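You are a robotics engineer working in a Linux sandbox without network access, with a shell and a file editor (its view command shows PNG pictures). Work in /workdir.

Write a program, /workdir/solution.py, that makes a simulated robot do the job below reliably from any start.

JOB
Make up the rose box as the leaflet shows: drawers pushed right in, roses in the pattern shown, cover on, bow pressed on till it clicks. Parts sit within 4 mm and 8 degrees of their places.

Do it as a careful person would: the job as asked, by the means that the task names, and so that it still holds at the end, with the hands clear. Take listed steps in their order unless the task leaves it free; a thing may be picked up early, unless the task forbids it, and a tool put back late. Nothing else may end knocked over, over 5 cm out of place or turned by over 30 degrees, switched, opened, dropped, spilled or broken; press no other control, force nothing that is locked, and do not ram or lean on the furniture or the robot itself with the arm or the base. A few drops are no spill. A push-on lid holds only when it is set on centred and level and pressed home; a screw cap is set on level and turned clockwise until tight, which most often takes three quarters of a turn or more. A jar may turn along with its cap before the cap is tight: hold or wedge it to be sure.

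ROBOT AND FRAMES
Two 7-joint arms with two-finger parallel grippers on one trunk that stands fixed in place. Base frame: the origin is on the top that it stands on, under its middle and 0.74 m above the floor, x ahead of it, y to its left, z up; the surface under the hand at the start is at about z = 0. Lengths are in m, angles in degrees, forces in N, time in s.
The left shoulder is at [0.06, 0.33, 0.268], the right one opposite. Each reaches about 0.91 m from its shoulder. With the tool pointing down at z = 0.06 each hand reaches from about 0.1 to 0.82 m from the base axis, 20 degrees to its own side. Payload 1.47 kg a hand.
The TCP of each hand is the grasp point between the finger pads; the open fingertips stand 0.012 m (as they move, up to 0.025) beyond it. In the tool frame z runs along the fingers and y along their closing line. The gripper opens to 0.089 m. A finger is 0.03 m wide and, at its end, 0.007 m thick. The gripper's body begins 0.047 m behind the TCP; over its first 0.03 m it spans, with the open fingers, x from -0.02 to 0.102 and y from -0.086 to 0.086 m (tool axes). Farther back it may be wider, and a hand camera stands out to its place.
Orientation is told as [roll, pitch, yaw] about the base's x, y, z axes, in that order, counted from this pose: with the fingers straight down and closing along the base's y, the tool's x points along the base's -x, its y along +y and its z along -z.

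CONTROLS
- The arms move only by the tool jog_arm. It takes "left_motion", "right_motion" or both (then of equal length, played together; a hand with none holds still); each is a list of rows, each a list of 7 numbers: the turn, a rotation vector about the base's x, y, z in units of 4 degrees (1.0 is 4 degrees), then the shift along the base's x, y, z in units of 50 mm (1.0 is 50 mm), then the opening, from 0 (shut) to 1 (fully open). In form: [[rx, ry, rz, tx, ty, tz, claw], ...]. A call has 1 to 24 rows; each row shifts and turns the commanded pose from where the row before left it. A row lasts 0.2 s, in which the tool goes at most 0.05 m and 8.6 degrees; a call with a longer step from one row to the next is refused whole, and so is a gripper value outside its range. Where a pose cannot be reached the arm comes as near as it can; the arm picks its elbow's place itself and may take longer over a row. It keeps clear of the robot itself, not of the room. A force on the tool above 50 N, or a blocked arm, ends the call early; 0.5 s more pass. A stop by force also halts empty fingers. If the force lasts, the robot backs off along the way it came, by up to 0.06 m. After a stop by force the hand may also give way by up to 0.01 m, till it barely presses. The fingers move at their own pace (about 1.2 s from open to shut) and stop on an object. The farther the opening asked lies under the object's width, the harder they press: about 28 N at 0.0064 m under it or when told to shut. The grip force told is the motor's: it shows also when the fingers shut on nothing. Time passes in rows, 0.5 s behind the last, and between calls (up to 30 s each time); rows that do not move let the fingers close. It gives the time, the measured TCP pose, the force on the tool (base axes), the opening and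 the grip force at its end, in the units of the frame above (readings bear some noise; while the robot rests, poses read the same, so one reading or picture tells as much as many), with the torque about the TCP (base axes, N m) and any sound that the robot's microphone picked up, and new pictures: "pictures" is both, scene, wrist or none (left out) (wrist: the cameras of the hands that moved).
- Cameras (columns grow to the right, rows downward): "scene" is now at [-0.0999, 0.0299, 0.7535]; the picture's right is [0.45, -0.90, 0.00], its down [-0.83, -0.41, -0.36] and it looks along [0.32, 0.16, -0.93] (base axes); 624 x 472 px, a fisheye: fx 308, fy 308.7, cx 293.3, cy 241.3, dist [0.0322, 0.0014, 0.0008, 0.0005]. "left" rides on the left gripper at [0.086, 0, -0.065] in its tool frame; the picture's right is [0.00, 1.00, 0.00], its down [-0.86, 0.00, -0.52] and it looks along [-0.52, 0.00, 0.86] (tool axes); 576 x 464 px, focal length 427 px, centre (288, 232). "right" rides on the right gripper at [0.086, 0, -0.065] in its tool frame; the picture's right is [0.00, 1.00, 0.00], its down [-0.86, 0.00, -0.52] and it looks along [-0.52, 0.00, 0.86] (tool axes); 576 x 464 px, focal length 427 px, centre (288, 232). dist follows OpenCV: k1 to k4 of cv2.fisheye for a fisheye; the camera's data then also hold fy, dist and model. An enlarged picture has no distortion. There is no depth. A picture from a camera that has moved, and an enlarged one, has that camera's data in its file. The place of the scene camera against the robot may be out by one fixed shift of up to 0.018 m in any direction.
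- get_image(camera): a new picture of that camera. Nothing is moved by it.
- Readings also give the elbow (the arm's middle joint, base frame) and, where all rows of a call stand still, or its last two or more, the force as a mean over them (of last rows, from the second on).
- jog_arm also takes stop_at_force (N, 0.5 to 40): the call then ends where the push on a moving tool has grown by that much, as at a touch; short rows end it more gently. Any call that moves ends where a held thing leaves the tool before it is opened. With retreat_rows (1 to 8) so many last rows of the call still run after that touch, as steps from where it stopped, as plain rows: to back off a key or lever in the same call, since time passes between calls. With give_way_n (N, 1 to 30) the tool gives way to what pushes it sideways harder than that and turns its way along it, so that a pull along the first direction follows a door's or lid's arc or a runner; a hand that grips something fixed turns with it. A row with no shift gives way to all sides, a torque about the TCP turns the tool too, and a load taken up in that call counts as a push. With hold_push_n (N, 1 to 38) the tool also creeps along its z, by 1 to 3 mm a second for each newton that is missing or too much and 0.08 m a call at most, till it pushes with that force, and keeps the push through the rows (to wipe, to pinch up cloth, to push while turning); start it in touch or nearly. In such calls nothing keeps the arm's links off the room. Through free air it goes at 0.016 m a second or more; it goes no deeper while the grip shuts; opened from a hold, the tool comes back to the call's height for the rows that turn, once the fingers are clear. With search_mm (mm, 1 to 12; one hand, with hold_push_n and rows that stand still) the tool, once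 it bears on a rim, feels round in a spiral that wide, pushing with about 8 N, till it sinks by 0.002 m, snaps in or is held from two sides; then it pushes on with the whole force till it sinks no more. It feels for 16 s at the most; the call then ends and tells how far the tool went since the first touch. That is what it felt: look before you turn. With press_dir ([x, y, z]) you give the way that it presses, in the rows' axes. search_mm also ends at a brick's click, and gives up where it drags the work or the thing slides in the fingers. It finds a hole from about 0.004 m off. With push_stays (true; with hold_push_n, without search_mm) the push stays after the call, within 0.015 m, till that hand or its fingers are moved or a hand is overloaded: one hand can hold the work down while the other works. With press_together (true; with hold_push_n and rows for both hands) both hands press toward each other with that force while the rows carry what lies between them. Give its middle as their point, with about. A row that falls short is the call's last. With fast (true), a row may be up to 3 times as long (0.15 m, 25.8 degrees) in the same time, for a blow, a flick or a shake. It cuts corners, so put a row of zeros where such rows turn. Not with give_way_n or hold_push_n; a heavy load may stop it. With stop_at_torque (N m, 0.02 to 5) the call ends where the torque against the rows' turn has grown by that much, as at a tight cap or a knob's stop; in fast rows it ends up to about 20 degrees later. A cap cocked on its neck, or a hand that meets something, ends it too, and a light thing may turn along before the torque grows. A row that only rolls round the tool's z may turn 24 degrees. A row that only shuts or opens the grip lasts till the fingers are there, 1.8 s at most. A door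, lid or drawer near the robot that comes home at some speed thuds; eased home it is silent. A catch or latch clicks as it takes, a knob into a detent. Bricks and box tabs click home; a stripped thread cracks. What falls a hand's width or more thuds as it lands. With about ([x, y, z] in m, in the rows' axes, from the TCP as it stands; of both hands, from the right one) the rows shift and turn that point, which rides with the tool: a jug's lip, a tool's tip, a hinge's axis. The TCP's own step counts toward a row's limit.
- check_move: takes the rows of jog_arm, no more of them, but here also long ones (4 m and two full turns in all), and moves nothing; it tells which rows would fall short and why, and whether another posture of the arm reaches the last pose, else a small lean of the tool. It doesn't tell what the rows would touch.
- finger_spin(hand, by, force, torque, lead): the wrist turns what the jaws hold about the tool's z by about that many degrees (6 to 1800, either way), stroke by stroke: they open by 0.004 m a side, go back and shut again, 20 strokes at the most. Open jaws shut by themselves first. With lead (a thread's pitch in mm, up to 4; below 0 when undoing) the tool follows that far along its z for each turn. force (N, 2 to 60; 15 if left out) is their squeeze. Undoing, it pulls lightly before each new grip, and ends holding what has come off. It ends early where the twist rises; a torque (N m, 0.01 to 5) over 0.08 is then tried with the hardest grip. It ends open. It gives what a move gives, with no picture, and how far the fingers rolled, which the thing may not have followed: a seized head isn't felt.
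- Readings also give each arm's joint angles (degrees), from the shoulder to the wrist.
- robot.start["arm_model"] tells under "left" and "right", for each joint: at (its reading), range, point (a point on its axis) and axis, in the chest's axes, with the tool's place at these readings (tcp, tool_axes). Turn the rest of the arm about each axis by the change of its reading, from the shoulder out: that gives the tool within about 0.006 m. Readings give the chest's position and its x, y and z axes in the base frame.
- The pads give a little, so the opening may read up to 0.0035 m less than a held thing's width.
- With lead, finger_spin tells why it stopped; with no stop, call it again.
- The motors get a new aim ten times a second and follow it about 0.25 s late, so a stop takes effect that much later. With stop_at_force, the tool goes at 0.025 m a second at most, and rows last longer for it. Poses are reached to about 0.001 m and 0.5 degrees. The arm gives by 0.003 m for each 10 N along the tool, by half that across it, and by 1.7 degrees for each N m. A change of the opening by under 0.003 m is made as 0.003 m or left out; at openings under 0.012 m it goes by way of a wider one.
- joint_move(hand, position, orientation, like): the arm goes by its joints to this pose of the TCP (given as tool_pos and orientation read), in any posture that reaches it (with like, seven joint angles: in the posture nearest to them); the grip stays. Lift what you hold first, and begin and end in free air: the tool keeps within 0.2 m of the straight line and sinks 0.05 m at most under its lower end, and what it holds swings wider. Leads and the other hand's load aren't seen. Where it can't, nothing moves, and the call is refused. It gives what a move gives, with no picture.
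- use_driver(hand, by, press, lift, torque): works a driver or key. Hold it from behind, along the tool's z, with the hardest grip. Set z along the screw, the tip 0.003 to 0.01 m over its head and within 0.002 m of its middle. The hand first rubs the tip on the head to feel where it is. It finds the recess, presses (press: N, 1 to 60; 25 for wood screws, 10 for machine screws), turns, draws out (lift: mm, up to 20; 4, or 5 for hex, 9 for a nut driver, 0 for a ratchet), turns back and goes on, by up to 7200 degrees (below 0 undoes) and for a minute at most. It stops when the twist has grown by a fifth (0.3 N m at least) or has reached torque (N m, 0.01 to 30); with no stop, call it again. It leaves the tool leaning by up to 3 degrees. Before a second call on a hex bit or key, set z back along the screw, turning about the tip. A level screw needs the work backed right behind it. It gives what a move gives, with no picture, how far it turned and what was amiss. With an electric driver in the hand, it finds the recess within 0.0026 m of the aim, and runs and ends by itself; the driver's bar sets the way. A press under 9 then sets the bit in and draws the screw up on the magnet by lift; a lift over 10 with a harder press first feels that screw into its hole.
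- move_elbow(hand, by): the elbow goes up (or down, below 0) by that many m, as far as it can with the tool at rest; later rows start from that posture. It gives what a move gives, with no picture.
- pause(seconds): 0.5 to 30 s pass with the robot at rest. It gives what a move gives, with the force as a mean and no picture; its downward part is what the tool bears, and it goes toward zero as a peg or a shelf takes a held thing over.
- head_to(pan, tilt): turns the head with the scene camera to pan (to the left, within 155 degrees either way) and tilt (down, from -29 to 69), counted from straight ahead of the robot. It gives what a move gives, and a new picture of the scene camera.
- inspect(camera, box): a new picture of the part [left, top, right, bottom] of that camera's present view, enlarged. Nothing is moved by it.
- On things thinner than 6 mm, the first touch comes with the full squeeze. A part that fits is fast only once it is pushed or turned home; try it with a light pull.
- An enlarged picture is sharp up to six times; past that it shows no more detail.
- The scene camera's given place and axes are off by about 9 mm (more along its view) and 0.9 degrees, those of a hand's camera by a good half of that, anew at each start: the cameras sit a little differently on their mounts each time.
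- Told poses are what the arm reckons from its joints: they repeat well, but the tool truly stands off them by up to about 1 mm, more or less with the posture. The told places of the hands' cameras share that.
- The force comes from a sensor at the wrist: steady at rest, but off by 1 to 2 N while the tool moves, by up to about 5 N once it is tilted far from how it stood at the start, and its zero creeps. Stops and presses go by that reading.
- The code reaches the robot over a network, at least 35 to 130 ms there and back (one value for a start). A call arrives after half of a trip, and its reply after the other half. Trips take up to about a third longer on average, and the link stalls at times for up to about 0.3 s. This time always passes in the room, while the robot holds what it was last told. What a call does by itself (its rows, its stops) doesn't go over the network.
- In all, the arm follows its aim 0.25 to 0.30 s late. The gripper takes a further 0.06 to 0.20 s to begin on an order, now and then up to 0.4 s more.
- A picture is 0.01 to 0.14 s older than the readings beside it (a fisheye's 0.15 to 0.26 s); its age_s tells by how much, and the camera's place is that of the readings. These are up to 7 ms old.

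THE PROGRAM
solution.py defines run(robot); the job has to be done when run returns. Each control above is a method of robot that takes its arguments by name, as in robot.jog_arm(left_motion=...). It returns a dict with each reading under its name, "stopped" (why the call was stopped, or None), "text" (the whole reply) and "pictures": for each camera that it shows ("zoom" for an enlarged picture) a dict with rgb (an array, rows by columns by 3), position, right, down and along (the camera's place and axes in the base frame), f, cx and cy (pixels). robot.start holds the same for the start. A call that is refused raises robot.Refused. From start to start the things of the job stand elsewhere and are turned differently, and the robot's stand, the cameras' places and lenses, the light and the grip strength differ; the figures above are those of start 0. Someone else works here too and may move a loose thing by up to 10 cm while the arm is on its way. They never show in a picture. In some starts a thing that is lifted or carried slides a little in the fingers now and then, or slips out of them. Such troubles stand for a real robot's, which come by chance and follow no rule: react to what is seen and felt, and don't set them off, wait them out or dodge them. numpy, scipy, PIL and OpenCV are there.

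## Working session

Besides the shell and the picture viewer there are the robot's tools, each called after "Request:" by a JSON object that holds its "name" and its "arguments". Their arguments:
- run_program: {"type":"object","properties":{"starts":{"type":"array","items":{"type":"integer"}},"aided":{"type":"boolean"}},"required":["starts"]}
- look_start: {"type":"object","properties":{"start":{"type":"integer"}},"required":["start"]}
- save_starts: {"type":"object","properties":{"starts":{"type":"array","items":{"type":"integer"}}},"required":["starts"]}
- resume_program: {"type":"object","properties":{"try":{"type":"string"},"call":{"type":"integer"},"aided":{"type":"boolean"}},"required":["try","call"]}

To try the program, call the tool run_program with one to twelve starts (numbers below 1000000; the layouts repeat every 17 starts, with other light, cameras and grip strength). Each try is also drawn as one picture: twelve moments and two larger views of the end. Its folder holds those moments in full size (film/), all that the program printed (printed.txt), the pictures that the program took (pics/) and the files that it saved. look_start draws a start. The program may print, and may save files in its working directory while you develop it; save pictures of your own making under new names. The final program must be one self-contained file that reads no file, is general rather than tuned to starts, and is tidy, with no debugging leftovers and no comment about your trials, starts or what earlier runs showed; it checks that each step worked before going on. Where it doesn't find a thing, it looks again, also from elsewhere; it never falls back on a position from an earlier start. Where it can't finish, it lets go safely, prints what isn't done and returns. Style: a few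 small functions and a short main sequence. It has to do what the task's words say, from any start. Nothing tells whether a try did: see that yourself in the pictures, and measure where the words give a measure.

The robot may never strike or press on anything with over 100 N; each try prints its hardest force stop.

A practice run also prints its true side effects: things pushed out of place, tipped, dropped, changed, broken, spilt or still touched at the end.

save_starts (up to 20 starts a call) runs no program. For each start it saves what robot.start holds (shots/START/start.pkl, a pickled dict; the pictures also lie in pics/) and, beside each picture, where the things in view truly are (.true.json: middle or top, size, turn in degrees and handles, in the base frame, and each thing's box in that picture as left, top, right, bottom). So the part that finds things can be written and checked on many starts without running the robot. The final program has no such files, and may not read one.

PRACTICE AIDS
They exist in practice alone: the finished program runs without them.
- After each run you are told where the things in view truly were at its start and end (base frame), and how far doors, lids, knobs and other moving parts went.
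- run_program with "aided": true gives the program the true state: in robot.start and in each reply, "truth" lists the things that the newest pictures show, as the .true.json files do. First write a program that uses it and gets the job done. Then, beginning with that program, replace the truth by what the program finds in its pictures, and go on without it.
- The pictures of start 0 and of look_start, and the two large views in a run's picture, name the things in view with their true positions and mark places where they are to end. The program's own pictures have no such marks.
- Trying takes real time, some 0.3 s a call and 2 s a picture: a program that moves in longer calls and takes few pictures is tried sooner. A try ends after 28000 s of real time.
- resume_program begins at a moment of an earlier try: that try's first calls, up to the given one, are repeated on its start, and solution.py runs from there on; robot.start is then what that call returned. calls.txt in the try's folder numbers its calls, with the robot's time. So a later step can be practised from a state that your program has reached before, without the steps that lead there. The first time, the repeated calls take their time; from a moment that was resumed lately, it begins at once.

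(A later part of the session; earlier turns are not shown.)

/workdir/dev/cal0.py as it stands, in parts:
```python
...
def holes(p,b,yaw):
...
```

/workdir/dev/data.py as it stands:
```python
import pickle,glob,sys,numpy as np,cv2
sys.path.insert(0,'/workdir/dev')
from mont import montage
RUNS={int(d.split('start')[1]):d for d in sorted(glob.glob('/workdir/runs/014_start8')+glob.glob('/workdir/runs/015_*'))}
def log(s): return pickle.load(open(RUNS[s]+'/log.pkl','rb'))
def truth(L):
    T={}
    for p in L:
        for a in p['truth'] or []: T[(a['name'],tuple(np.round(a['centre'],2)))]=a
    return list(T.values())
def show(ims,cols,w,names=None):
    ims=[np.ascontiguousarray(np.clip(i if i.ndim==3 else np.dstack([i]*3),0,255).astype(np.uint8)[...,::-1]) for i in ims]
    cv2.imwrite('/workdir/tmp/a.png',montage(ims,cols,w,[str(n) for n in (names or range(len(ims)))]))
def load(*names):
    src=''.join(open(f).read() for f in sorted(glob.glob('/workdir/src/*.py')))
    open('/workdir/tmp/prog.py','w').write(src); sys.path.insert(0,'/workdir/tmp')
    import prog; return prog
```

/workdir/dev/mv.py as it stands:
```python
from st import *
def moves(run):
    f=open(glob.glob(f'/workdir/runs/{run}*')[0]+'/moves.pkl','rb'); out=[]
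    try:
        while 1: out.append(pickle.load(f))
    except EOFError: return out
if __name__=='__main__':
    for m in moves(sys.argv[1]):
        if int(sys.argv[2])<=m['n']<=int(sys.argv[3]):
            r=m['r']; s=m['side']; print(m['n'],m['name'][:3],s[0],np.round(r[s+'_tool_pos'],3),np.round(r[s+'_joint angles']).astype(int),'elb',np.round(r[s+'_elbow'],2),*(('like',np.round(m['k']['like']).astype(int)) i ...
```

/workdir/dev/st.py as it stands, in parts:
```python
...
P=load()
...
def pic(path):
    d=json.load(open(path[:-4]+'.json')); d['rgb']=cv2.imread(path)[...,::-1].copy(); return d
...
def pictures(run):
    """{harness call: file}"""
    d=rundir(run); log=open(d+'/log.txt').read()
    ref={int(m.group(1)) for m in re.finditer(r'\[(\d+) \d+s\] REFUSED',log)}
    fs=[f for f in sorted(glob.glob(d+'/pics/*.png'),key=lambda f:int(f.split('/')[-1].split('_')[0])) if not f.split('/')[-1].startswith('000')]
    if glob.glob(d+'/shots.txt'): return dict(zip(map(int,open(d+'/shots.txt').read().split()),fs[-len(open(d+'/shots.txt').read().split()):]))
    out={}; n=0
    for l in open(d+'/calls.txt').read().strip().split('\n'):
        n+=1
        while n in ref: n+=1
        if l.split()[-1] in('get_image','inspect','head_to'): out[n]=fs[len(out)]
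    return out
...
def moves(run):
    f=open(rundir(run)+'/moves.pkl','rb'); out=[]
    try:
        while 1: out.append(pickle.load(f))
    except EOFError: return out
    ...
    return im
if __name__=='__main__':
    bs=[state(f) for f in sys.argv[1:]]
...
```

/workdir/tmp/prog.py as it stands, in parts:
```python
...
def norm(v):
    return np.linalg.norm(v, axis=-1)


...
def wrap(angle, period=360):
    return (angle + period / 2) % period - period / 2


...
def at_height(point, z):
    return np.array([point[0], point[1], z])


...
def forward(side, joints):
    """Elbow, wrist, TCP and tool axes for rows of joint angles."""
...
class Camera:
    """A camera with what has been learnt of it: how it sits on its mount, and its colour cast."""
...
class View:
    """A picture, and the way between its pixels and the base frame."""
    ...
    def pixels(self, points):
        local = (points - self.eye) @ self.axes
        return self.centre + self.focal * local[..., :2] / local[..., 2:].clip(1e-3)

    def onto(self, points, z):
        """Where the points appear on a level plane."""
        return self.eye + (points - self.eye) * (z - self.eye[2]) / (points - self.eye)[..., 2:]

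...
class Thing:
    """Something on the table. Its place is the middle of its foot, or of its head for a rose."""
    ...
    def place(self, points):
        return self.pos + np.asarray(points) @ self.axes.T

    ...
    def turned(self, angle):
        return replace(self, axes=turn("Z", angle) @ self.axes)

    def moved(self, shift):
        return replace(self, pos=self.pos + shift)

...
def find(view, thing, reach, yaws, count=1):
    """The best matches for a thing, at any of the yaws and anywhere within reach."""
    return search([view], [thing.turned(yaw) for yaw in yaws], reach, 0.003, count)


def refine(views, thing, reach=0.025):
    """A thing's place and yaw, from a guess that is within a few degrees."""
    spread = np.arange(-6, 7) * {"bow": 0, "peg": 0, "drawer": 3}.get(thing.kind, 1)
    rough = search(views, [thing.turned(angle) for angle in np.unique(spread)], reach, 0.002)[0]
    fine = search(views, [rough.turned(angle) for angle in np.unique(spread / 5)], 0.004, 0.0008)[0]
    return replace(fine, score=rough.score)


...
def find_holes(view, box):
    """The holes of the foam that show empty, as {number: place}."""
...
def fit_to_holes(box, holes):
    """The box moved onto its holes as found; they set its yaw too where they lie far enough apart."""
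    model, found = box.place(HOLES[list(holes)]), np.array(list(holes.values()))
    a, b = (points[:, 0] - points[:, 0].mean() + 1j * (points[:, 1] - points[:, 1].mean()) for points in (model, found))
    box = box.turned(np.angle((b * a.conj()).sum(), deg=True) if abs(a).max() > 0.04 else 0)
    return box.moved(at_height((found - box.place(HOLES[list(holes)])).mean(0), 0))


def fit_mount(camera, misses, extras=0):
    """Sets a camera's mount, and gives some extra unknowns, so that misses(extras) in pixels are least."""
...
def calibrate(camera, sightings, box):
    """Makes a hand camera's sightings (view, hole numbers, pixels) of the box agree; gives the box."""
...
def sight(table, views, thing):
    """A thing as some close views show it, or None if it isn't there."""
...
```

View /workdir/tmp/a.png

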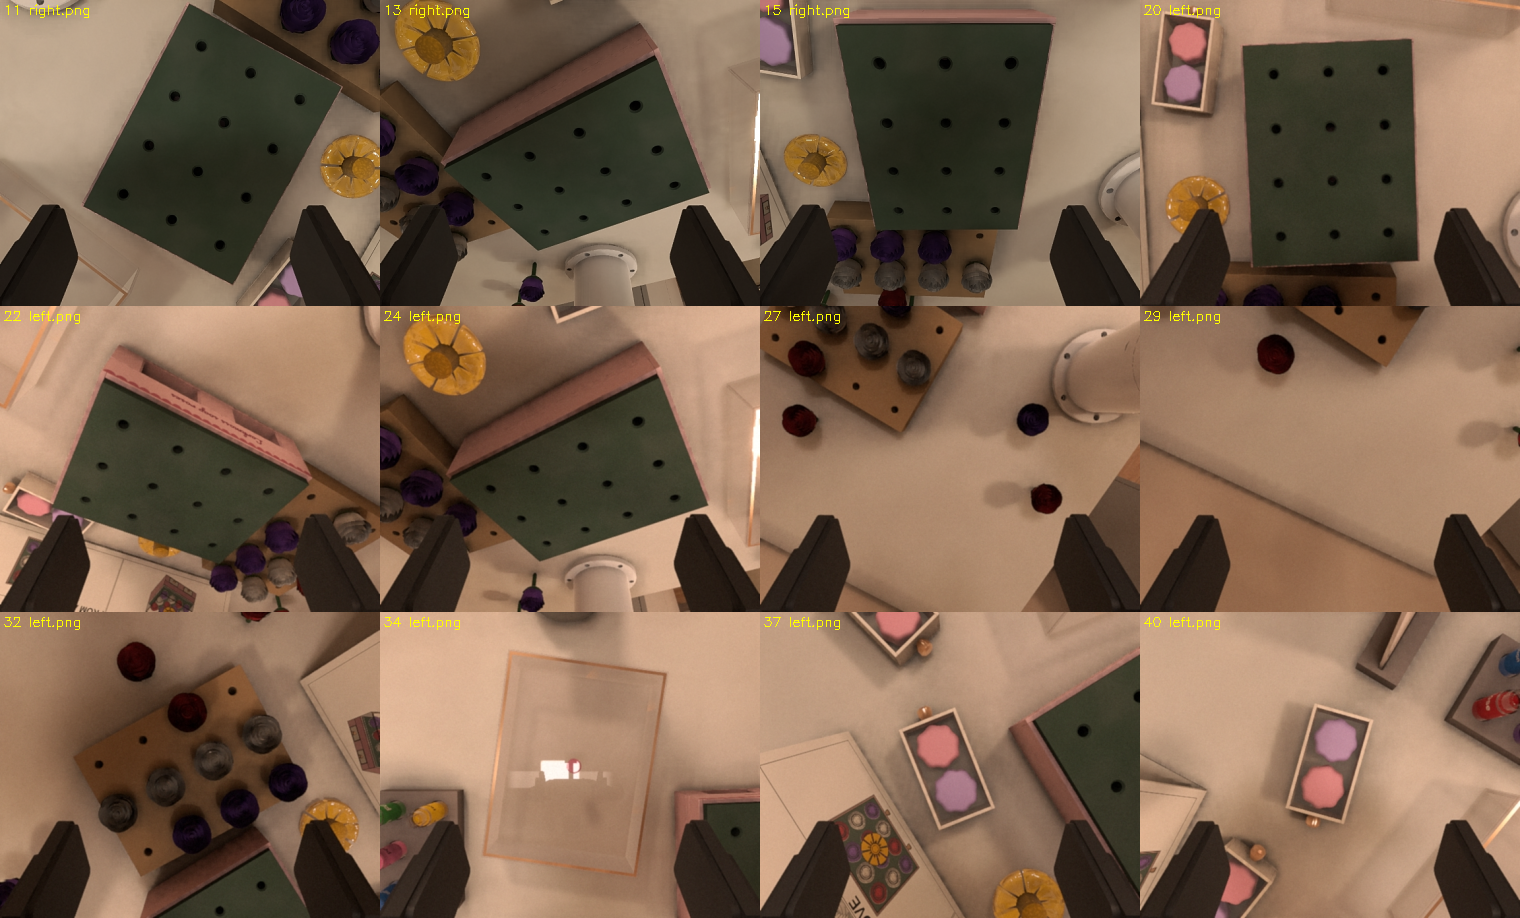

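```bash
cd /workdir/dev && cat > z4.py <<'E'
from st import *
np.set_printoptions(precision=4,suppress=True,linewidth=200)
run=sys.argv[1]; ps=pictures(run)
def fm(m): return f'{np.degrees(m[:3]).round(2)} {(m[3:6]*1000).round(1)} {m[6]:.4f}'
box=P.Thing('box',np.array([0.326,0.238,0])).turned(-88)
for ks in ((11,13,15),(20,22,24)):
    cam=P.Camera(); S=[]
    for k in ks:
        v=P.View(cam,pic(ps[k])); b=P.refine([v],box,0.12); holes=P.find_holes(v,b)
        S.append((v,list(holes),v.pixels(np.array(list(holes.values())))))
        box=P.calibrate(cam,S,b)
        print(k,len(holes),b.pos,round(b.yaw,2),'->',box.pos,round(box.yaw,2),fm(cam.mount))
        for v,n,px in S:
            r=v.pixels(box.place(P.HOLES-0.0015*P.UP)[n])-px; print('   rms',np.sqrt((r**2).mean()).round(2),abs(r).max().round(2))
    for k in ks:
        v=P.View(P.Camera(),pic(ps[k])); b=P.refine([v],box,0.12); holes=P.find_holes(v,b); b=P.fit_to_holes(b,holes); print('raw',k,b.pos,round(b.yaw,2), pic(ps[k]).get('age_s'))
E
python3 z4.py 059; python3 mv.py 059 1 26; grep -n "^\[\(1\|2\)\?[0-9] " ../runs/059_start219/log.txt
```

```text
11 12 [0.3221 0.242  0.    ] -87.8 -> [0.3221 0.2383 0.    ] -87.96 [-0.39  0.17  0.01] [-0.   0.1 -2. ] -0.0008
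   rms 0.17 0.38
13 12 [0.3286 0.2392 0.    ] -87.96 -> [0.3253 0.2371 0.    ] -87.68 [-0.45  0.17 -0.28] [ 2.1  2.5 -2.3] 0.0005
   rms 0.17 0.38
   rms 0.11 0.28
15 12 [0.3259 0.2377 0.    ] -87.48 -> [0.3254 0.2371 0.    ] -87.98 [-0.52 -0.04  0.01] [ 3.2  2.  -3.3] 0.0037
   rms 0.18 0.4
   rms 0.14 0.31
   rms 0.18 0.4
raw 11 [0.3204 0.2394 0.    ] -87.98 0.053
raw 13 [0.3327 0.2369 0.    ] -88.13 0.039
raw 15 [0.3286 0.2321 0.    ] -87.92 0.051
20 12 [0.3202 0.2434 0.    ] -87.98 -> [0.3246 0.2365 0.    ] -87.98 [ 0.46 -0.12 -0.  ] [ 0.   0.3 -8.1] -0.0025
   rms 0.12 0.22
22 12 [0.3258 0.238  0.    ] -87.98 -> [0.3249 0.2369 0.    ] -87.68 [ 0.29  0.24 -0.34] [-2.  -0.1 -8.3] -0.0025
   rms 0.18 0.47
   rms 0.14 0.3
24 12 [0.3281 0.2386 0.    ] -87.68 -> [0.3276 0.2387 0.    ] -84.23 [ 0.39  2.28 -3.26] [-13.7   2.6  -7.2] -0.0025
   rms 0.97 2.19
   rms 0.34 0.73
   rms 0.5 1.08
raw 20 [0.324  0.2384 0.    ] -87.98 0.052
raw 22 [0.3247 0.2381 0.    ] -88.2 0.029
raw 24 [0.3284 0.2379 0.    ] -87.93 0.047
1 joi l [0.47  0.33  0.409] [ -26  -12   22   99    4   92 -139] elb [0.06 0.31 0.57] like [ -31  -13   26   99    5   93 -140] 
2 joi r [ 0.416 -0.534  0.41 ] [ -22  -11   -7   99   -1   92 -134] elb [ 0.05 -0.33  0.57] like [ -23  -11   -6   99   -1   92 -134] 
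7 joi l [0.349 0.62  0.41 ] [ -48  -11    2   99    1   92 -135] elb [0.06 0.33 0.57] like [ -52  -11    6   99    1   92 -136] 
8 joi r [ 0.415 -0.535  0.41 ] [ -22  -11   -7   99   -1   92 -134] elb [ 0.05 -0.33  0.57] like [ -23  -11   -6   99   -1   92 -134] 
9 joi r [ 0.509 -0.163  0.382] [   1    0   11   93   16   87 -151] elb [ 0.11 -0.32  0.56] like [  10    0    2   93   16   87 -151] 
10 joi r [0.326 0.195 0.226] [ 54  15   2 105  33  52 -84] elb [ 0.13 -0.23  0.54] like [ 56  15  -1 105  34  52 -84] 
12 joi r [0.417 0.205 0.209] [54 37 -1 68  8 76 80] elb [ 0.19 -0.15  0.47] like [54 37  0 67  7 76 80] 
14 joi r [0.327 0.194 0.222] [ 56  24   9  87  -4  70 154] elb [ 0.15 -0.19  0.52] like [ 54  24  11  87  -5  70 154] 
16 joi r [0.429 0.058 0.324] [32 15 14 83  2 86 22] elb [ 0.16 -0.25  0.54] like [35 14 11 83  3 86 22] 
17 joi r [ 0.415 -0.536  0.41 ] [  11  -14  -34   99   -8   93 -128] elb [ 0.04 -0.36  0.56] like [  10  -14  -34   99   -8   93 -128] 
18 joi l [0.41  0.328 0.367] [ -40  -33   19  125   31   86 -116] elb [-0.02  0.24  0.54] like [ -40  -33   18  125   31   86 -116] 
19 joi l [0.325 0.272 0.225] [ -22  -40    9  154   35   77 -117] elb [-0.07  0.27  0.53] like [ -25  -40   12  153   36   78 -118] 
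21 joi l [0.233 0.197 0.209] [  22  -60   19  163   10   73 -119] elb [-0.16  0.4   0.46] like [  23  -60   18  163   10   73 -118] 
23 joi l [0.419 0.205 0.209] [ 14 -10   5 130   0  67  -8] elb [0.06 0.33 0.57] like [ 16 -10   4 130   0  67  -8] 
25 joi l [0.207 0.588 0.37 ] [-49 -39  -7 128  -6  86 -96] elb [-0.04  0.23  0.53] like [-51 -39  -6 129  -5  85 -97] 
26 joi l [0.184 0.522 0.313] [ -55  -40  -13  137    9   95 -124] elb [-0.04  0.21  0.52] like [ -54  -40  -14  137    8   95 -124] 
```

```bash
cd /workdir/dev && cat > z5.py <<'E'
from st import *
np.set_printoptions(precision=4,suppress=True,linewidth=200)
from scipy import optimize
ls=optimize.least_squares
def spy(f,x0,**k):
    r=ls(f,x0,**k); print('     status',r.status,r.nfev,'cost',round(r.cost,2),'opt',r.optimality,r.message[:40])
    r2=ls(f,x0,x_scale=0.01); print('     linear',r2.status,r2.nfev,round(r2.cost,2),np.degrees(r2.x[:3]).round(2),(1000*r2.x[3:6]).round(1))
    r3=ls(f,r2.x,**k); print('     then robust',r3.status,r3.nfev,round(r3.cost,2),np.degrees(r3.x[:3]).round(2),(1000*r3.x[3:6]).round(1)); f(r.x)
    return r
P.optimize.least_squares=spy
exec(open('z4.py').read().split('\n',1)[1].replace("((11,13,15),(20,22,24))","((20,22,24),)"))
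E
python3 z5.py 059
```

```text
     status 2 11 cost 0.45 opt 4.204728433883365e-06 `ftol` termination condition is satisfie
     linear 2 5 0.47 [ 0.45 -0.17 -0.01] [ 0.   0.3 -8.1]
     then robust 2 4 0.45 [ 0.45 -0.17 -0.01] [ 0.   0.3 -8.2]
20 12 [0.3279 0.2437 0.    ] -88.0 -> [0.3248 0.2366 0.    ] -87.98 [ 0.45 -0.17 -0.01] [ 0.   0.3 -8.2] -0.0025
   rms 0.12 0.23
     status 2 11 cost 0.95 opt 4.290807524398588e-06 `ftol` termination condition is satisfie
     linear 2 4 0.98 [ 0.3   0.21 -0.31] [-1.9 -0.1 -8.2]
     then robust 2 4 0.95 [ 0.29  0.21 -0.31] [-1.9 -0.1 -8.3]
22 12 [0.3259 0.2378 0.    ] -87.98 -> [0.3249 0.2369 0.    ] -87.71 [ 0.29  0.21 -0.31] [-1.9 -0.1 -8.3] -0.0025
   rms 0.19 0.44
   rms 0.15 0.3
     status 2 16 cost 15.2 opt 0.0001180161239062727 `ftol` termination condition is satisfie
     linear 2 7 19.96 [ 0.43  2.1  -3.08] [-12.7   2.7  -7.1]
     then robust 2 4 15.2 [ 0.39  2.27 -3.24] [-13.6   2.6  -7.2]
24 12 [0.3281 0.2386 0.    ] -87.71 -> [0.3276 0.2387 0.    ] -84.25 [ 0.39  2.27 -3.24] [-13.6   2.6  -7.2] -0.0028
   rms 0.98 2.17
   rms 0.34 0.74
   rms 0.5 1.06
raw 20 [0.324  0.2384 0.    ] -87.98 0.052
raw 22 [0.3247 0.2381 0.    ] -88.2 0.029
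raw 24 [0.3284 0.2379 0.    ] -87.92 0.047
```

Request:
{"name": "save_starts", "arguments": {"starts": [219]}}

```text
shots/219: start.pkl, pics/000_scene.true.json, pics/000_right.true.json, pics/000_left.true.json
```

```bash
cd /workdir/dev && ls ../shots/219 ../shots/219/pics; python3 - <<'E'
import json,glob
for f in glob.glob('/workdir/shots/219/**/*.true.json',recursive=True):
    d=json.load(open(f)); d=d if isinstance(d,list) else d.get('things',d)
    for a in d:
        if 'box' in a['name']: print(f,a)
E
cat ../runs/059_start219/pics/030_left.json; echo; head -c 1500 ../runs/059_start219/surveys.txt; echo; grep -o "box([^>]*>" ../runs/059_start219/surveys.txt
```

```text
../shots/219:
pics
start.pkl

../shots/219/pics:
000_left.json
000_left.png
000_left.true.json
000_right.json
000_right.png
000_right.true.json
000_scene.json
000_scene.png
000_scene.true.json
/workdir/shots/219/pics/000_scene.true.json {'name': 'rose box', 'centre': [0.326, 0.238, 0.037], 'size': [0.212, 0.162, 0.074], 'yaw': -88.0, 'tilt': 0, 'foot_top_z': [0.0, 0.074], 'box': [274, 212, 366, 301]}
/workdir/shots/219/pics/000_right.true.json {'name': 'rose box', 'centre': [0.326, 0.238, 0.037], 'size': [0.212, 0.162, 0.074], 'yaw': -88.0, 'tilt': 0, 'foot_top_z': [0.0, 0.074], 'box': [344, 0, 576, 126]}
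/workdir/shots/219/pics/000_left.true.json {'name': 'rose box', 'centre': [0.326, 0.238, 0.037], 'size': [0.212, 0.162, 0.074], 'yaw': -88.0, 'tilt': 0, 'foot_top_z': [0.0, 0.074], 'box': [0, 0, 121, 164]}
{"position": [0.5025, 0.1612, 0.2625], "right": [-0.4641, -0.8858, -0.0014], "down": [-0.6975, 0.3644, 0.6171], "along": [-0.5461, 0.2873, -0.7869], "f": 427.1, "cx": 288.0, "cy": 232.0, "age_s": 0.047}
box(0.328,0.239,0.000 y-84 s0.79)<1.6,0.7 3.7> rack(0.368,0.453,0.000 y-87 s0.49)<1.9,3.0 3.6> cover(0.217,0.008,0.000 y-5 s0.52)<0.6,-0.1 3.0> drawer(0.487,0.140,0.000 y-5 s0.65)<2.3,-0.8 3.4> drawer(0.463,-0.027,0.000 y-162 s0.67)<2.3,0.5 3.2> bow(0.482,0.302,0.000 y0 s0.69)<0.2,1.2> purple(0.397,0.394,0.053 y0 s0.94)<4.0,2.6 t0> purple(0.456,0.396,0.053 y0 s0.89)<5.5,5.8 t0> purple(0.339,0.392,0.053 y0 s0.89)<2.5,0.2 t0> purple(0.119,0.431,0.046 y0 s0.94)<0.3,0.6 t0> red(0.393,0.511,0.053 y0 s0.95)<-2.2,4.2 t0> red(0.045,0.509,0.046 y0 s0.75)<-1.2,-0.2 t0> red(0.374,0.585,0.046 y0 s0.67)<-0.9,3.8 t0> red(0.519,0.576,0.046 y0 s0.78)<-0.7,0.6 t0> white(0.394,0.453,0.053 y0 s0.75)<0.2,4.2 t0> white(0.455,0.456,0.053 y0 s0.74)<3.0,8.0 t0> white(0.337,0.449,0.053 y0 s0.72)<-0.5,-0.7 t0> white(0.275,0.451,0.053 y0 s0.63)<-3.8,0.1 t0> leaflet(0.557,0.273,0.000 y3 s0.44)
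box(0.301,0.077,0.000 y-89 s0.87)<-0.4,-0.8 -0.6> rack(0.365,0.451,0.000 y-88 s0.46)<-1.3,1.3 3.2> cover(0.207,0.650,0.000 y-1 s0.59)<-1.7,0.4 3.4> drawer(0.484,0.140,0.000 y-5 s0.64)<-1.0,-0.3 2.8> drawer(0.460,-0.027,0.000 y-162 s0.69)<-1.4,-0.2 2.8> bow(0.482,0.302,0.000 y0 s0.83)<-0.5,0.9> purple(0.454,0.397,0.053 y0 s0.80)<2.7,6.6 t0> purple(0.339,0.392,0.053 y0 s0.96)<2.5,-0.4 t0> purple(0.387,0.387,0.053 y0 s0.88)<-6.4,-3.9 t0> purple(0.117,0.429,0.046 y0 s0.93)<-1.6,-1.0 t0> red(0.039,0.506,0.046 y0 s0.64)<-6.5,-3.0 t0> red(0.392,0.510,0.053 y0 s0.91)<-2.8,2.6 t0> red(0.375,0.580,0.046 y0 s0.88)<0.1,-1.0 t
box(0.328,0.239,0.000 y-84 s0.79)<1.6,0.7 3.7>
box(0.301,0.077,0.000 y-89 s0.87)<-0.4,-0.8 -0.6>
box(0.300,0.077,0.000 y-89 s0.90)<-0.6,-0.9 -0.6>
box(0.329,0.233,0.000 y-83 s0.82)<0.3,0.2 3.4>
box(0.333,0.232,0.000 y-83 s0.82)<0.7,-0.0 3.2>
box(0.331,0.231,0.000 y-86 s0.87)<-0.5,-0.9 -0.1>
box(0.334,0.232,0.000 y-86 s0.86)<-0.2,-0.9 -0.3>
box(0.333,0.232,0.000 y-83 s0.78)<0.7,0.7 2.8>
box(0.333,0.233,0.000 y-87 s0.81)<-0.0,-0.3 0.2>
box(0.337,0.233,0.000 y-86 s0.80)<-0.3,-0.3 -0.1>
box(0.338,0.234,0.000 y-83 s0.77)<0.6,0.9 3.3>
```

```bash
cd /workdir/dev && cat > z6.py <<'E'
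from st import *
np.set_printoptions(precision=4,suppress=True,linewidth=200)
from scipy import optimize
def fm(m): return f'{np.degrees(m[:3]).round(2)} {(m[3:6]*1000).round(1)} {m[6]:.4f}'
box=P.Thing('box',np.array([0.3257,0.2375,0])).turned(-88)
for d in ('/workdir/runs/059_start219','/workdir/runs/058_start219'):
  fs=[f for f in sorted(glob.glob(d+'/pics/*.png'),key=lambda f:int(f.split('/')[-1].split('_')[0])) if ('left' in f or 'right' in f) and '/000' not in f][:6]
  for f in fs:
    cam=P.Camera(); v=P.View(cam,pic(f)); b=P.refine([v],box,0.12); holes=P.find_holes(v,b); n=list(holes); px=v.pixels(np.array(list(holes.values())))
    def e(x):
        cam.mount=np.r_[x,0]; return (v.pixels(box.place(P.HOLES-0.0015*P.UP)[n])-px).ravel()
    r=optimize.least_squares(e,np.zeros(6),x_scale=0.01)
    r0=e(np.zeros(6)).reshape(-1,2).mean(0)
    print(f.split('/')[-1],len(n),fm(np.r_[r.x,0]),'rms',np.sqrt((r.fun**2).mean()).round(2),'mean px miss at zero mount',r0.round(1),v.picture['age_s'])
E
python3 z6.py; python3 - <<'E'
import sys; sys.path.insert(0,'/workdir/dev')
from st import *
for m in moves('059'):
    if m['n'] in (10,12,14,19,21,23):
        s=m['side']; r=m['r']; j=np.array(r[s+'_joint angles']); _,_,p,a=P.forward(s,j)
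        print(m['n'],np.round(m['k']['position'],4),r[s+'_tool_pos'],np.round(m['k']['orientation'],1),r[s+'_orientation'],p[0].round(4),r[s+'_ft_force'],r['time'])
E
```

```text
013_right.png 12 [-0.53  0.27  0.05] [ 2.2  1.9 -2.1] 0.0000 rms 0.16 mean px miss at zero mount [6.1 7.2] 0.053
016_right.png 12 [-0.44 -0.03 -0.06] [ 2.7  2.4 -2.2] 0.0000 rms 0.11 mean px miss at zero mount [4.3 7.4] 0.039
018_right.png 12 [-0.53 -0.08  0.02] [ 3.1  2.3 -2.4] 0.0000 rms 0.17 mean px miss at zero mount [4.7 7.9] 0.051
025_left.png 12 [ 0.56 -0.21  0.01] [-0.7  1.7 -8.8] 0.0000 rms 0.12 mean px miss at zero mount [-2.8 -1.6] 0.052
027_left.png 12 [ 0.32  0.09 -0.12] [-1.   0.8 -8.7] 0.0000 rms 0.1 mean px miss at zero mount [-1.8  0.3] 0.029
030_left.png 12 [0.11 0.11 0.06] [ 0.7  1.3 -7. ] 0.0000 rms 0.11 mean px miss at zero mount [2.6 2.3] 0.047
013_right.png 12 [-0.57  0.3   0.02] [ 2.   1.6 -2.2] 0.0000 rms 0.13 mean px miss at zero mount [6.  7.1] 0.024
016_right.png 12 [-0.48 -0.06 -0.02] [ 3.  2. -2.] 0.0000 rms 0.11 mean px miss at zero mount [4.6 7.1] 0.026
018_right.png 12 [-0.54 -0.16 -0.03] [ 3.6  2.4 -2.3] 0.0000 rms 0.17 mean px miss at zero mount [4.8 8.1] 0.048
025_left.png 12 [ 0.48 -0.3   0.02] [-0.3  1.4 -8.7] 0.0000 rms 0.14 mean px miss at zero mount [-2.7 -1.5] 0.045
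027_left.png 12 [ 0.31  0.04 -0.07] [-0.7  0.7 -8.6] 0.0000 rms 0.13 mean px miss at zero mount [-1.7  0.2] 0.045
030_left.png 12 [0.18 0.09 0.02] [ 0.7  1.6 -7.2] 0.0000 rms 0.09 mean px miss at zero mount [2.6 2.4] 0.053
10 [0.3255 0.1952 0.2253] [0.3256, 0.1952, 0.2256] [ -0.  29. -60.] [-0.1, 29.2, -59.9] [0.3252 0.1954 0.2255] [1.0, -1.3, -0.2] 20.5
12 [0.4166 0.2051 0.2087] [0.4167, 0.2046, 0.2092] [  0.  -7. 152.] [-0.1, -7.1, 151.9] [0.417  0.2045 0.2095] [0.1, -0.1, 0.3] 24.9
14 [0.3267 0.1944 0.2233] [0.3269, 0.1943, 0.2225] [ 0.   0.  91.9] [0.0, 0.0, 91.9] [0.3268 0.194  0.2227] [0.1, 0.3, -0.3] 27.5
19 [0.3254 0.2721 0.2253] [0.3251, 0.2722, 0.2253] [-0. 29. 90.] [-0.1, 28.9, 89.8] [0.3249 0.2722 0.2252] [1.2, 0.9, -0.6] 37.9
21 [0.2329 0.1969 0.2087] [0.2328, 0.1972, 0.2089] [ 0. -7. 32.] [-0.1, -7.4, 32.1] [0.233  0.1976 0.2087] [-0.3, -0.1, 0.3] 39.9
23 [0.4195 0.2042 0.2087] [0.4193, 0.2046, 0.2088] [  0.   -7.  152.3] [-0.2, -6.9, 152.4] [0.4195 0.2044 0.209 ] [0.1, -0.2, 0.3] 43.2
```

```bash
cd /workdir/dev && ls ../runs | sed 's/_start/:/' | tr '\n' ' ' | fold -w 200; nproc; cat > z7.py <<'E'
"""collects the calibration sightings of earlier runs"""
from st import *
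from multiprocessing import Pool
def one(d):
    fs=[f for f in sorted(glob.glob(d+'/pics/*.png'),key=lambda f:int(f.split('/')[-1].split('_')[0])) if f.endswith(('left.png','right.png')) and '/000' not in f][:8]
    out={'left':[],'right':[]}; box=None; cams={s:P.Camera() for s in out}
    for f in fs:
        s=f.split('_')[-1][:-4]; p=pic(f); v=P.View(cams[s],p)
        if box is None:
            c=v.onto(v.eye+v.axes[:,2],P.FOAM_Z); box=P.find(v,P.Thing('box',P.at_height(c,0)),0.1,range(-90,90,3))[0]
        b=P.refine([v],box,0.12); holes=P.find_holes(v,b)
        if len(holes)>=6 and len(out[s])<3 and not (s=='right' and out['left']):
            box=P.fit_to_holes(b,holes)
            out[s].append(({k:x for k,x in p.items() if k!='rgb'},list(holes),v.pixels(np.array(list(holes.values()))),box.pos,box.yaw))
    return d.split('/')[-1],out
if __name__=='__main__':
    ds=[d for d in sorted(glob.glob('/workdir/runs/*')) if int(d.split('/')[-1][:3])>=36 and os.path.exists(d+'/calls.txt') and len(glob.glob(d+'/pics/*.png'))>20] if (os:=__import__('os')) else 0
    def safe(d):
        try: return one(d)
        except Exception as e: return d,None
    R=[safe(d) for d in ds]
    pickle.dump(R,open('/workdir/tmp/sight.pkl','wb')); print(len(R),sum(r[1] is not None for r in R))
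E
time python3 z7.py
```

```text
002:0 003:0 004:16 004:6 004:8 004:9 005:2 006:2 007:2 008:2 009:3 010:3 011:3 012:2 013:6 014:6 014:8 015:0 015:1 015:10 015:12 015:13 015:15 015:16 015:4 015:5 015:6 015:7 015:9 016:4 016:5 017:2 01
8:2 019:2 020:2 021:2 022:2 023:2 024:2 025:2 026:2 026:3 027:0 027:1 027:3 027:9 028:0 028:1 028:5 028:9 029:0 029:4 029:6 029:9 030:4 030:6 030:7 030:8 031:4 031:6 031:7 031:8 032:6 033:6 034:10 034
:11 034:12 034:13 034:14 034:15 034:16 035:12 035:14 035:16 035:6 035:7 035:8 036:0 036:14 036:16 036:3 036:7 036:9 037:17 037:21 037:23 037:26 037:27 037:33 038:17 038:18 038:19 038:20 038:22 038:23 
038:24 038:25 038:28 038:29 038:30 038:31 039:19 039:25 039:32 039:34 039:41 039:42 040:25 040:39 040:41 040:58 040:59 040:76 041:51 041:52 041:53 041:54 041:55 041:57 041:60 041:61 041:63 041:64 041:
65 041:93 042:57 043:57 044:57 045:57 046:57 047:110 047:68 047:72 047:74 047:75 047:77 047:78 047:82 047:84 047:91 048:107 048:108 048:109 048:116 048:127 048:144 048:161 048:92 049:127 049:161 049:8
2 049:92 050:127 050:161 051:200 051:201 051:202 051:203 051:204 051:205 051:206 051:207 051:208 051:209 052:209 053:209 054:209 055:209 056:210 056:211 056:213 056:214 056:226 057:212 057:215 057:216
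 057:221 057:222 057:225 057:227 057:228 057:229 057:230 057:231 057:243 058:217 058:218 058:219 058:220 058:223 058:224 059:219 2
111 111
real	1m49.007s
user	1m42.523s
sys	0m3.262s
```

```bash
cd /workdir/dev && cat > z8.py <<'E'
from st import *
np.set_printoptions(precision=2,suppress=True,linewidth=200)
from scipy import optimize
from scipy.spatial.transform import Rotation
R=pickle.load(open('/workdir/tmp/sight.pkl','rb'))
def view(cam,p):
    v=P.View.__new__(P.View); v.camera=cam; v.picture=dict(p,position=np.array(p['position'])); v.centre=np.array([p['cx'],p['cy']]); v.told_axes=np.array([p['right'],p['down'],p['along']],float).T; return v
def new(cam,S,box,st=0.0007,sr=0.0):
    def posed(x): return box.moved(P.at_height(x,0)).turned(np.degrees(x[2]))
    def misses(x):
        holes=posed(x).place(P.HOLES-0.0015*P.UP); off=x[3:].reshape(len(S),-1); out=[]
        for (v,n,px),o in zip(S,off):
            h=holes[n]
            if sr: h=v.eye+(h-v.eye)@Rotation.from_rotvec(o[3:]).as_matrix(); out.append(0.4*o[3:]/np.radians(sr))
            out+= [(v.pixels(h+o[:3])-px).ravel(),0.4*o[:3]/st]
        return np.concatenate(out)
    return posed(P.fit_mount(cam,misses,3+len(S)*(6 if sr else 3)))
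def go(f):
    rows=[]
    for name,o in R:
        if not(len(o['left'])>=2 and len(o['right'])>=2): continue
        r={}
        for s in o:
            cam=P.Camera(); S=[(view(cam,p),n,px) for p,n,px,_,_ in o[s]]
            b=f(cam,S,P.Thing('box',o[s][-1][3]).turned(o[s][-1][4])); r[s]=(cam.mount.copy(),b)
        if P.norm(r['left'][1].pos-r['right'][1].pos)>0.012: print('moved?',name); continue
        rows.append((name,np.r_[np.degrees(r['left'][0][:3]),1000*r['left'][0][3:6],100*r['left'][0][6]],np.r_[np.degrees(r['right'][0][:3]),1000*r['right'][0][3:6],100*r['right'][0][6]],
          np.r_[1000*(r['left'][1].pos-r['right'][1].pos)[:2],P.wrap(r['left'][1].yaw-r['right'][1].yaw,180)]))
    return rows
if __name__=='__main__':
  for lab,f in (('old',P.calibrate),('t0.5',lambda *a:new(*a,0.0005)),('t1',lambda *a:new(*a,0.001)),('t.7 r.05',lambda *a:new(*a,0.0007,0.05)),('t.7 r.12',lambda *a:new(*a,0.0007,0.12))):
    rows=go(f); M=np.array([r[1] for r in rows]+[r[2] for r in rows]); D=np.array([r[3] for r in rows])
    print(lab,len(rows),'mount rms',np.sqrt((M**2).mean(0)),'max',abs(M).max(0),'\n    L-R rms',np.sqrt((D**2).mean(0)),'max',abs(D).max(0),'n(yaw>1)',(abs(D[:,2])>1).sum())
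    for r in sorted(rows,key=lambda r:-abs(r[3][2]))[:5]: print('      ',*r)
E
time python3 z8.py
```

```text
old 106 mount rms [0.32 0.47 0.67 3.69 3.12 5.66 0.37] max [ 1.06  2.29  3.28 13.73  8.96 14.35  1.55] 
    L-R rms [0.75 0.71 0.85] max [2.29 2.27 3.8 ] n(yaw>1) 15
       059_start219 [  0.4    2.29  -3.28 -13.73   2.63  -7.06  -0.31] [-0.52 -0.03  0.02  3.16  2.03 -3.33  0.41] [2.21 1.62 3.8 ]
       058_start219 [  0.36   2.25  -3.22 -13.6    2.45  -7.29  -0.17] [-0.47  0.03 -0.23  2.93  2.26 -2.71  0.22] [2.29 1.52 3.49]
       040_start39 [ 0.52 -0.13 -0.24  5.93 -0.96 -1.8   0.17] [ 0.01 -1.02  2.47  5.97 -4.98 10.41  0.55] [ 1.16 -0.66  2.5 ]
       039_start25 [ 0.28 -1.26  1.79  9.02  1.48  5.68 -0.34] [-0.37 -0.04  0.29 -2.59  6.38 -0.12  0.63] [-0.18 -1.66 -2.38]
       048_start109 [ 0.09  1.19 -1.22 -8.87 -0.43  0.41  0.02] [-0.26 -0.12  0.2  -3.97  0.63  1.76  0.32] [-0.26  0.64  1.53]
t0.5 106 mount rms [0.32 0.3  0.33 3.08 3.13 5.66 0.24] max [ 1.01  0.99  0.98 10.57  9.2  13.46  0.66] 
    L-R rms [0.64 0.66 0.32] max [1.58 2.05 0.91] n(yaw>1) 0
       050_start127 [-0.08  0.02 -0.23  2.9  -1.65  1.63 -0.31] [ 0.32  0.11  0.8   3.09 -1.28  4.57  0.58] [ 1.32 -1.36  0.91]
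       040_start25 [ 0.37  0.01 -0.39  2.16  1.96  5.43 -0.22] [-0.41 -0.48  0.98 -0.42  6.01  0.55  0.35] [-0.1  -0.74  0.87]
       049_start127 [-0.11 -0.   -0.09  3.14 -1.7   1.81 -0.34] [ 0.32  0.07  0.89  3.12 -1.11  4.47  0.62] [ 1.41 -1.34  0.87]
       039_start25 [ 0.38  0.06 -0.5   1.85  2.07  5.29 -0.22] [-0.39 -0.41  0.85 -0.89  6.2   0.04  0.49] [ 0.12 -1.05  0.84]
       038_start25 [ 0.38  0.   -0.45  2.03  2.14  5.03 -0.13] [-0.48 -0.4   0.81 -0.64  5.6  -0.08  0.56] [ 0.21 -0.63  0.77]
t1 106 mount rms [0.32 0.3  0.33 3.05 3.1  5.61 0.24] max [ 1.    1.03  0.97 10.45  9.16 13.33  0.69] 
    L-R rms [0.63 0.65 0.35] max [1.58 2.06 0.99] n(yaw>1) 0
       039_start25 [ 0.4   0.12 -0.6   1.5   2.15  5.12 -0.19] [-0.38 -0.42  0.88 -0.8   6.16  0.1   0.46] [ 0.15 -0.97  0.99]
       050_start127 [-0.07  0.05 -0.28  2.72 -1.6   1.58 -0.31] [ 0.31  0.1   0.8   3.04 -1.31  4.53  0.57] [ 1.3  -1.31  0.96]
       040_start25 [ 0.39  0.05 -0.47  1.89  2.06  5.25 -0.19] [-0.41 -0.48  0.97 -0.42  5.95  0.58  0.34] [-0.07 -0.67  0.96]
       049_start127 [-0.1   0.   -0.09  3.08 -1.67  1.8  -0.34] [ 0.31  0.07  0.89  3.07 -1.12  4.42  0.61] [ 1.39 -1.33  0.88]
       038_start25 [ 0.39  0.05 -0.54  1.74  2.19  4.9  -0.11] [-0.48 -0.4   0.81 -0.63  5.55 -0.16  0.59] [ 0.23 -0.58  0.86]
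t.7 r.05 106 mount rms [0.32 0.29 0.31 3.04 3.13 5.65 0.23] max [ 1.    1.01  0.94 10.58  9.18 13.39  0.61] 
    L-R rms [0.63 0.63 0.31] max [1.51 1.95 0.81] n(yaw>1) 0
       050_start127 [-0.07 -0.02 -0.18  3.07 -1.6   1.58 -0.31] [ 0.3   0.12  0.77  2.99 -1.34  4.55  0.57] [ 1.3  -1.26  0.81]
       049_start127 [-0.1  -0.05 -0.02  3.36 -1.67  1.79 -0.33] [ 0.3   0.06  0.89  3.12 -1.17  4.46  0.6 ] [ 1.38 -1.27  0.79]
       040_start25 [ 0.39 -0.03 -0.35  2.3   2.1   5.29 -0.19] [-0.41 -0.46  0.94 -0.5   5.99  0.58  0.34] [-0.08 -0.58  0.77]
       047_start75 [ 0.02  0.25  0.15  4.85 -3.61  2.97 -0.32] [ 0.12 -0.06  0.01  4.33  4.41  4.06  0.26] [-0.43 -1.02  0.74]
       039_start25 [ 0.39  0.02 -0.43  2.04  2.18  5.17 -0.19] [-0.38 -0.38  0.82 -0.98  6.2   0.11  0.46] [ 0.12 -0.89  0.72]
t.7 r.12 106 mount rms [0.32 0.27 0.29 3.   3.13 5.65 0.23] max [ 0.99  0.98  0.84 10.66  9.16 13.36  0.57] 
    L-R rms [0.61 0.57 0.29] max [1.39 1.66 0.69] n(yaw>1) 0
       047_start75 [ 0.02  0.22  0.18  5.01 -3.59  2.97 -0.32] [ 0.1  -0.07  0.02  4.36  4.33  4.05  0.25] [-0.5  -0.91  0.69]
       040_start58 [ 0.17 -0.48  0.22 -4.9   2.5  -1.83 -0.55] [ 0.2   0.3   0.76 -6.6  -3.61  4.39  0.24] [-0.03 -0.43  0.68]
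       037_start27 [ 0.26 -0.49  0.34 -3.22  2.68 -9.32 -0.08] [ 0.5  -0.06 -0.02 -0.11  1.25 -3.46  0.22] [-0.24 -0.38  0.68]
       057_start227 [-0.27  0.53  0.23  3.25  0.08 12.23  0.4 ] [ 0.15  0.37 -0.21 -0.91 -0.03  0.23  0.01] [0.6  0.86 0.67]
       049_start127 [-0.09 -0.13  0.08  3.77 -1.63  1.77 -0.33] [ 0.26  0.05  0.83  3.11 -1.34  4.46  0.57] [ 1.35 -0.98  0.62]
real	0m31.724s
user	0m31.869s
sys	0m0.032s
```

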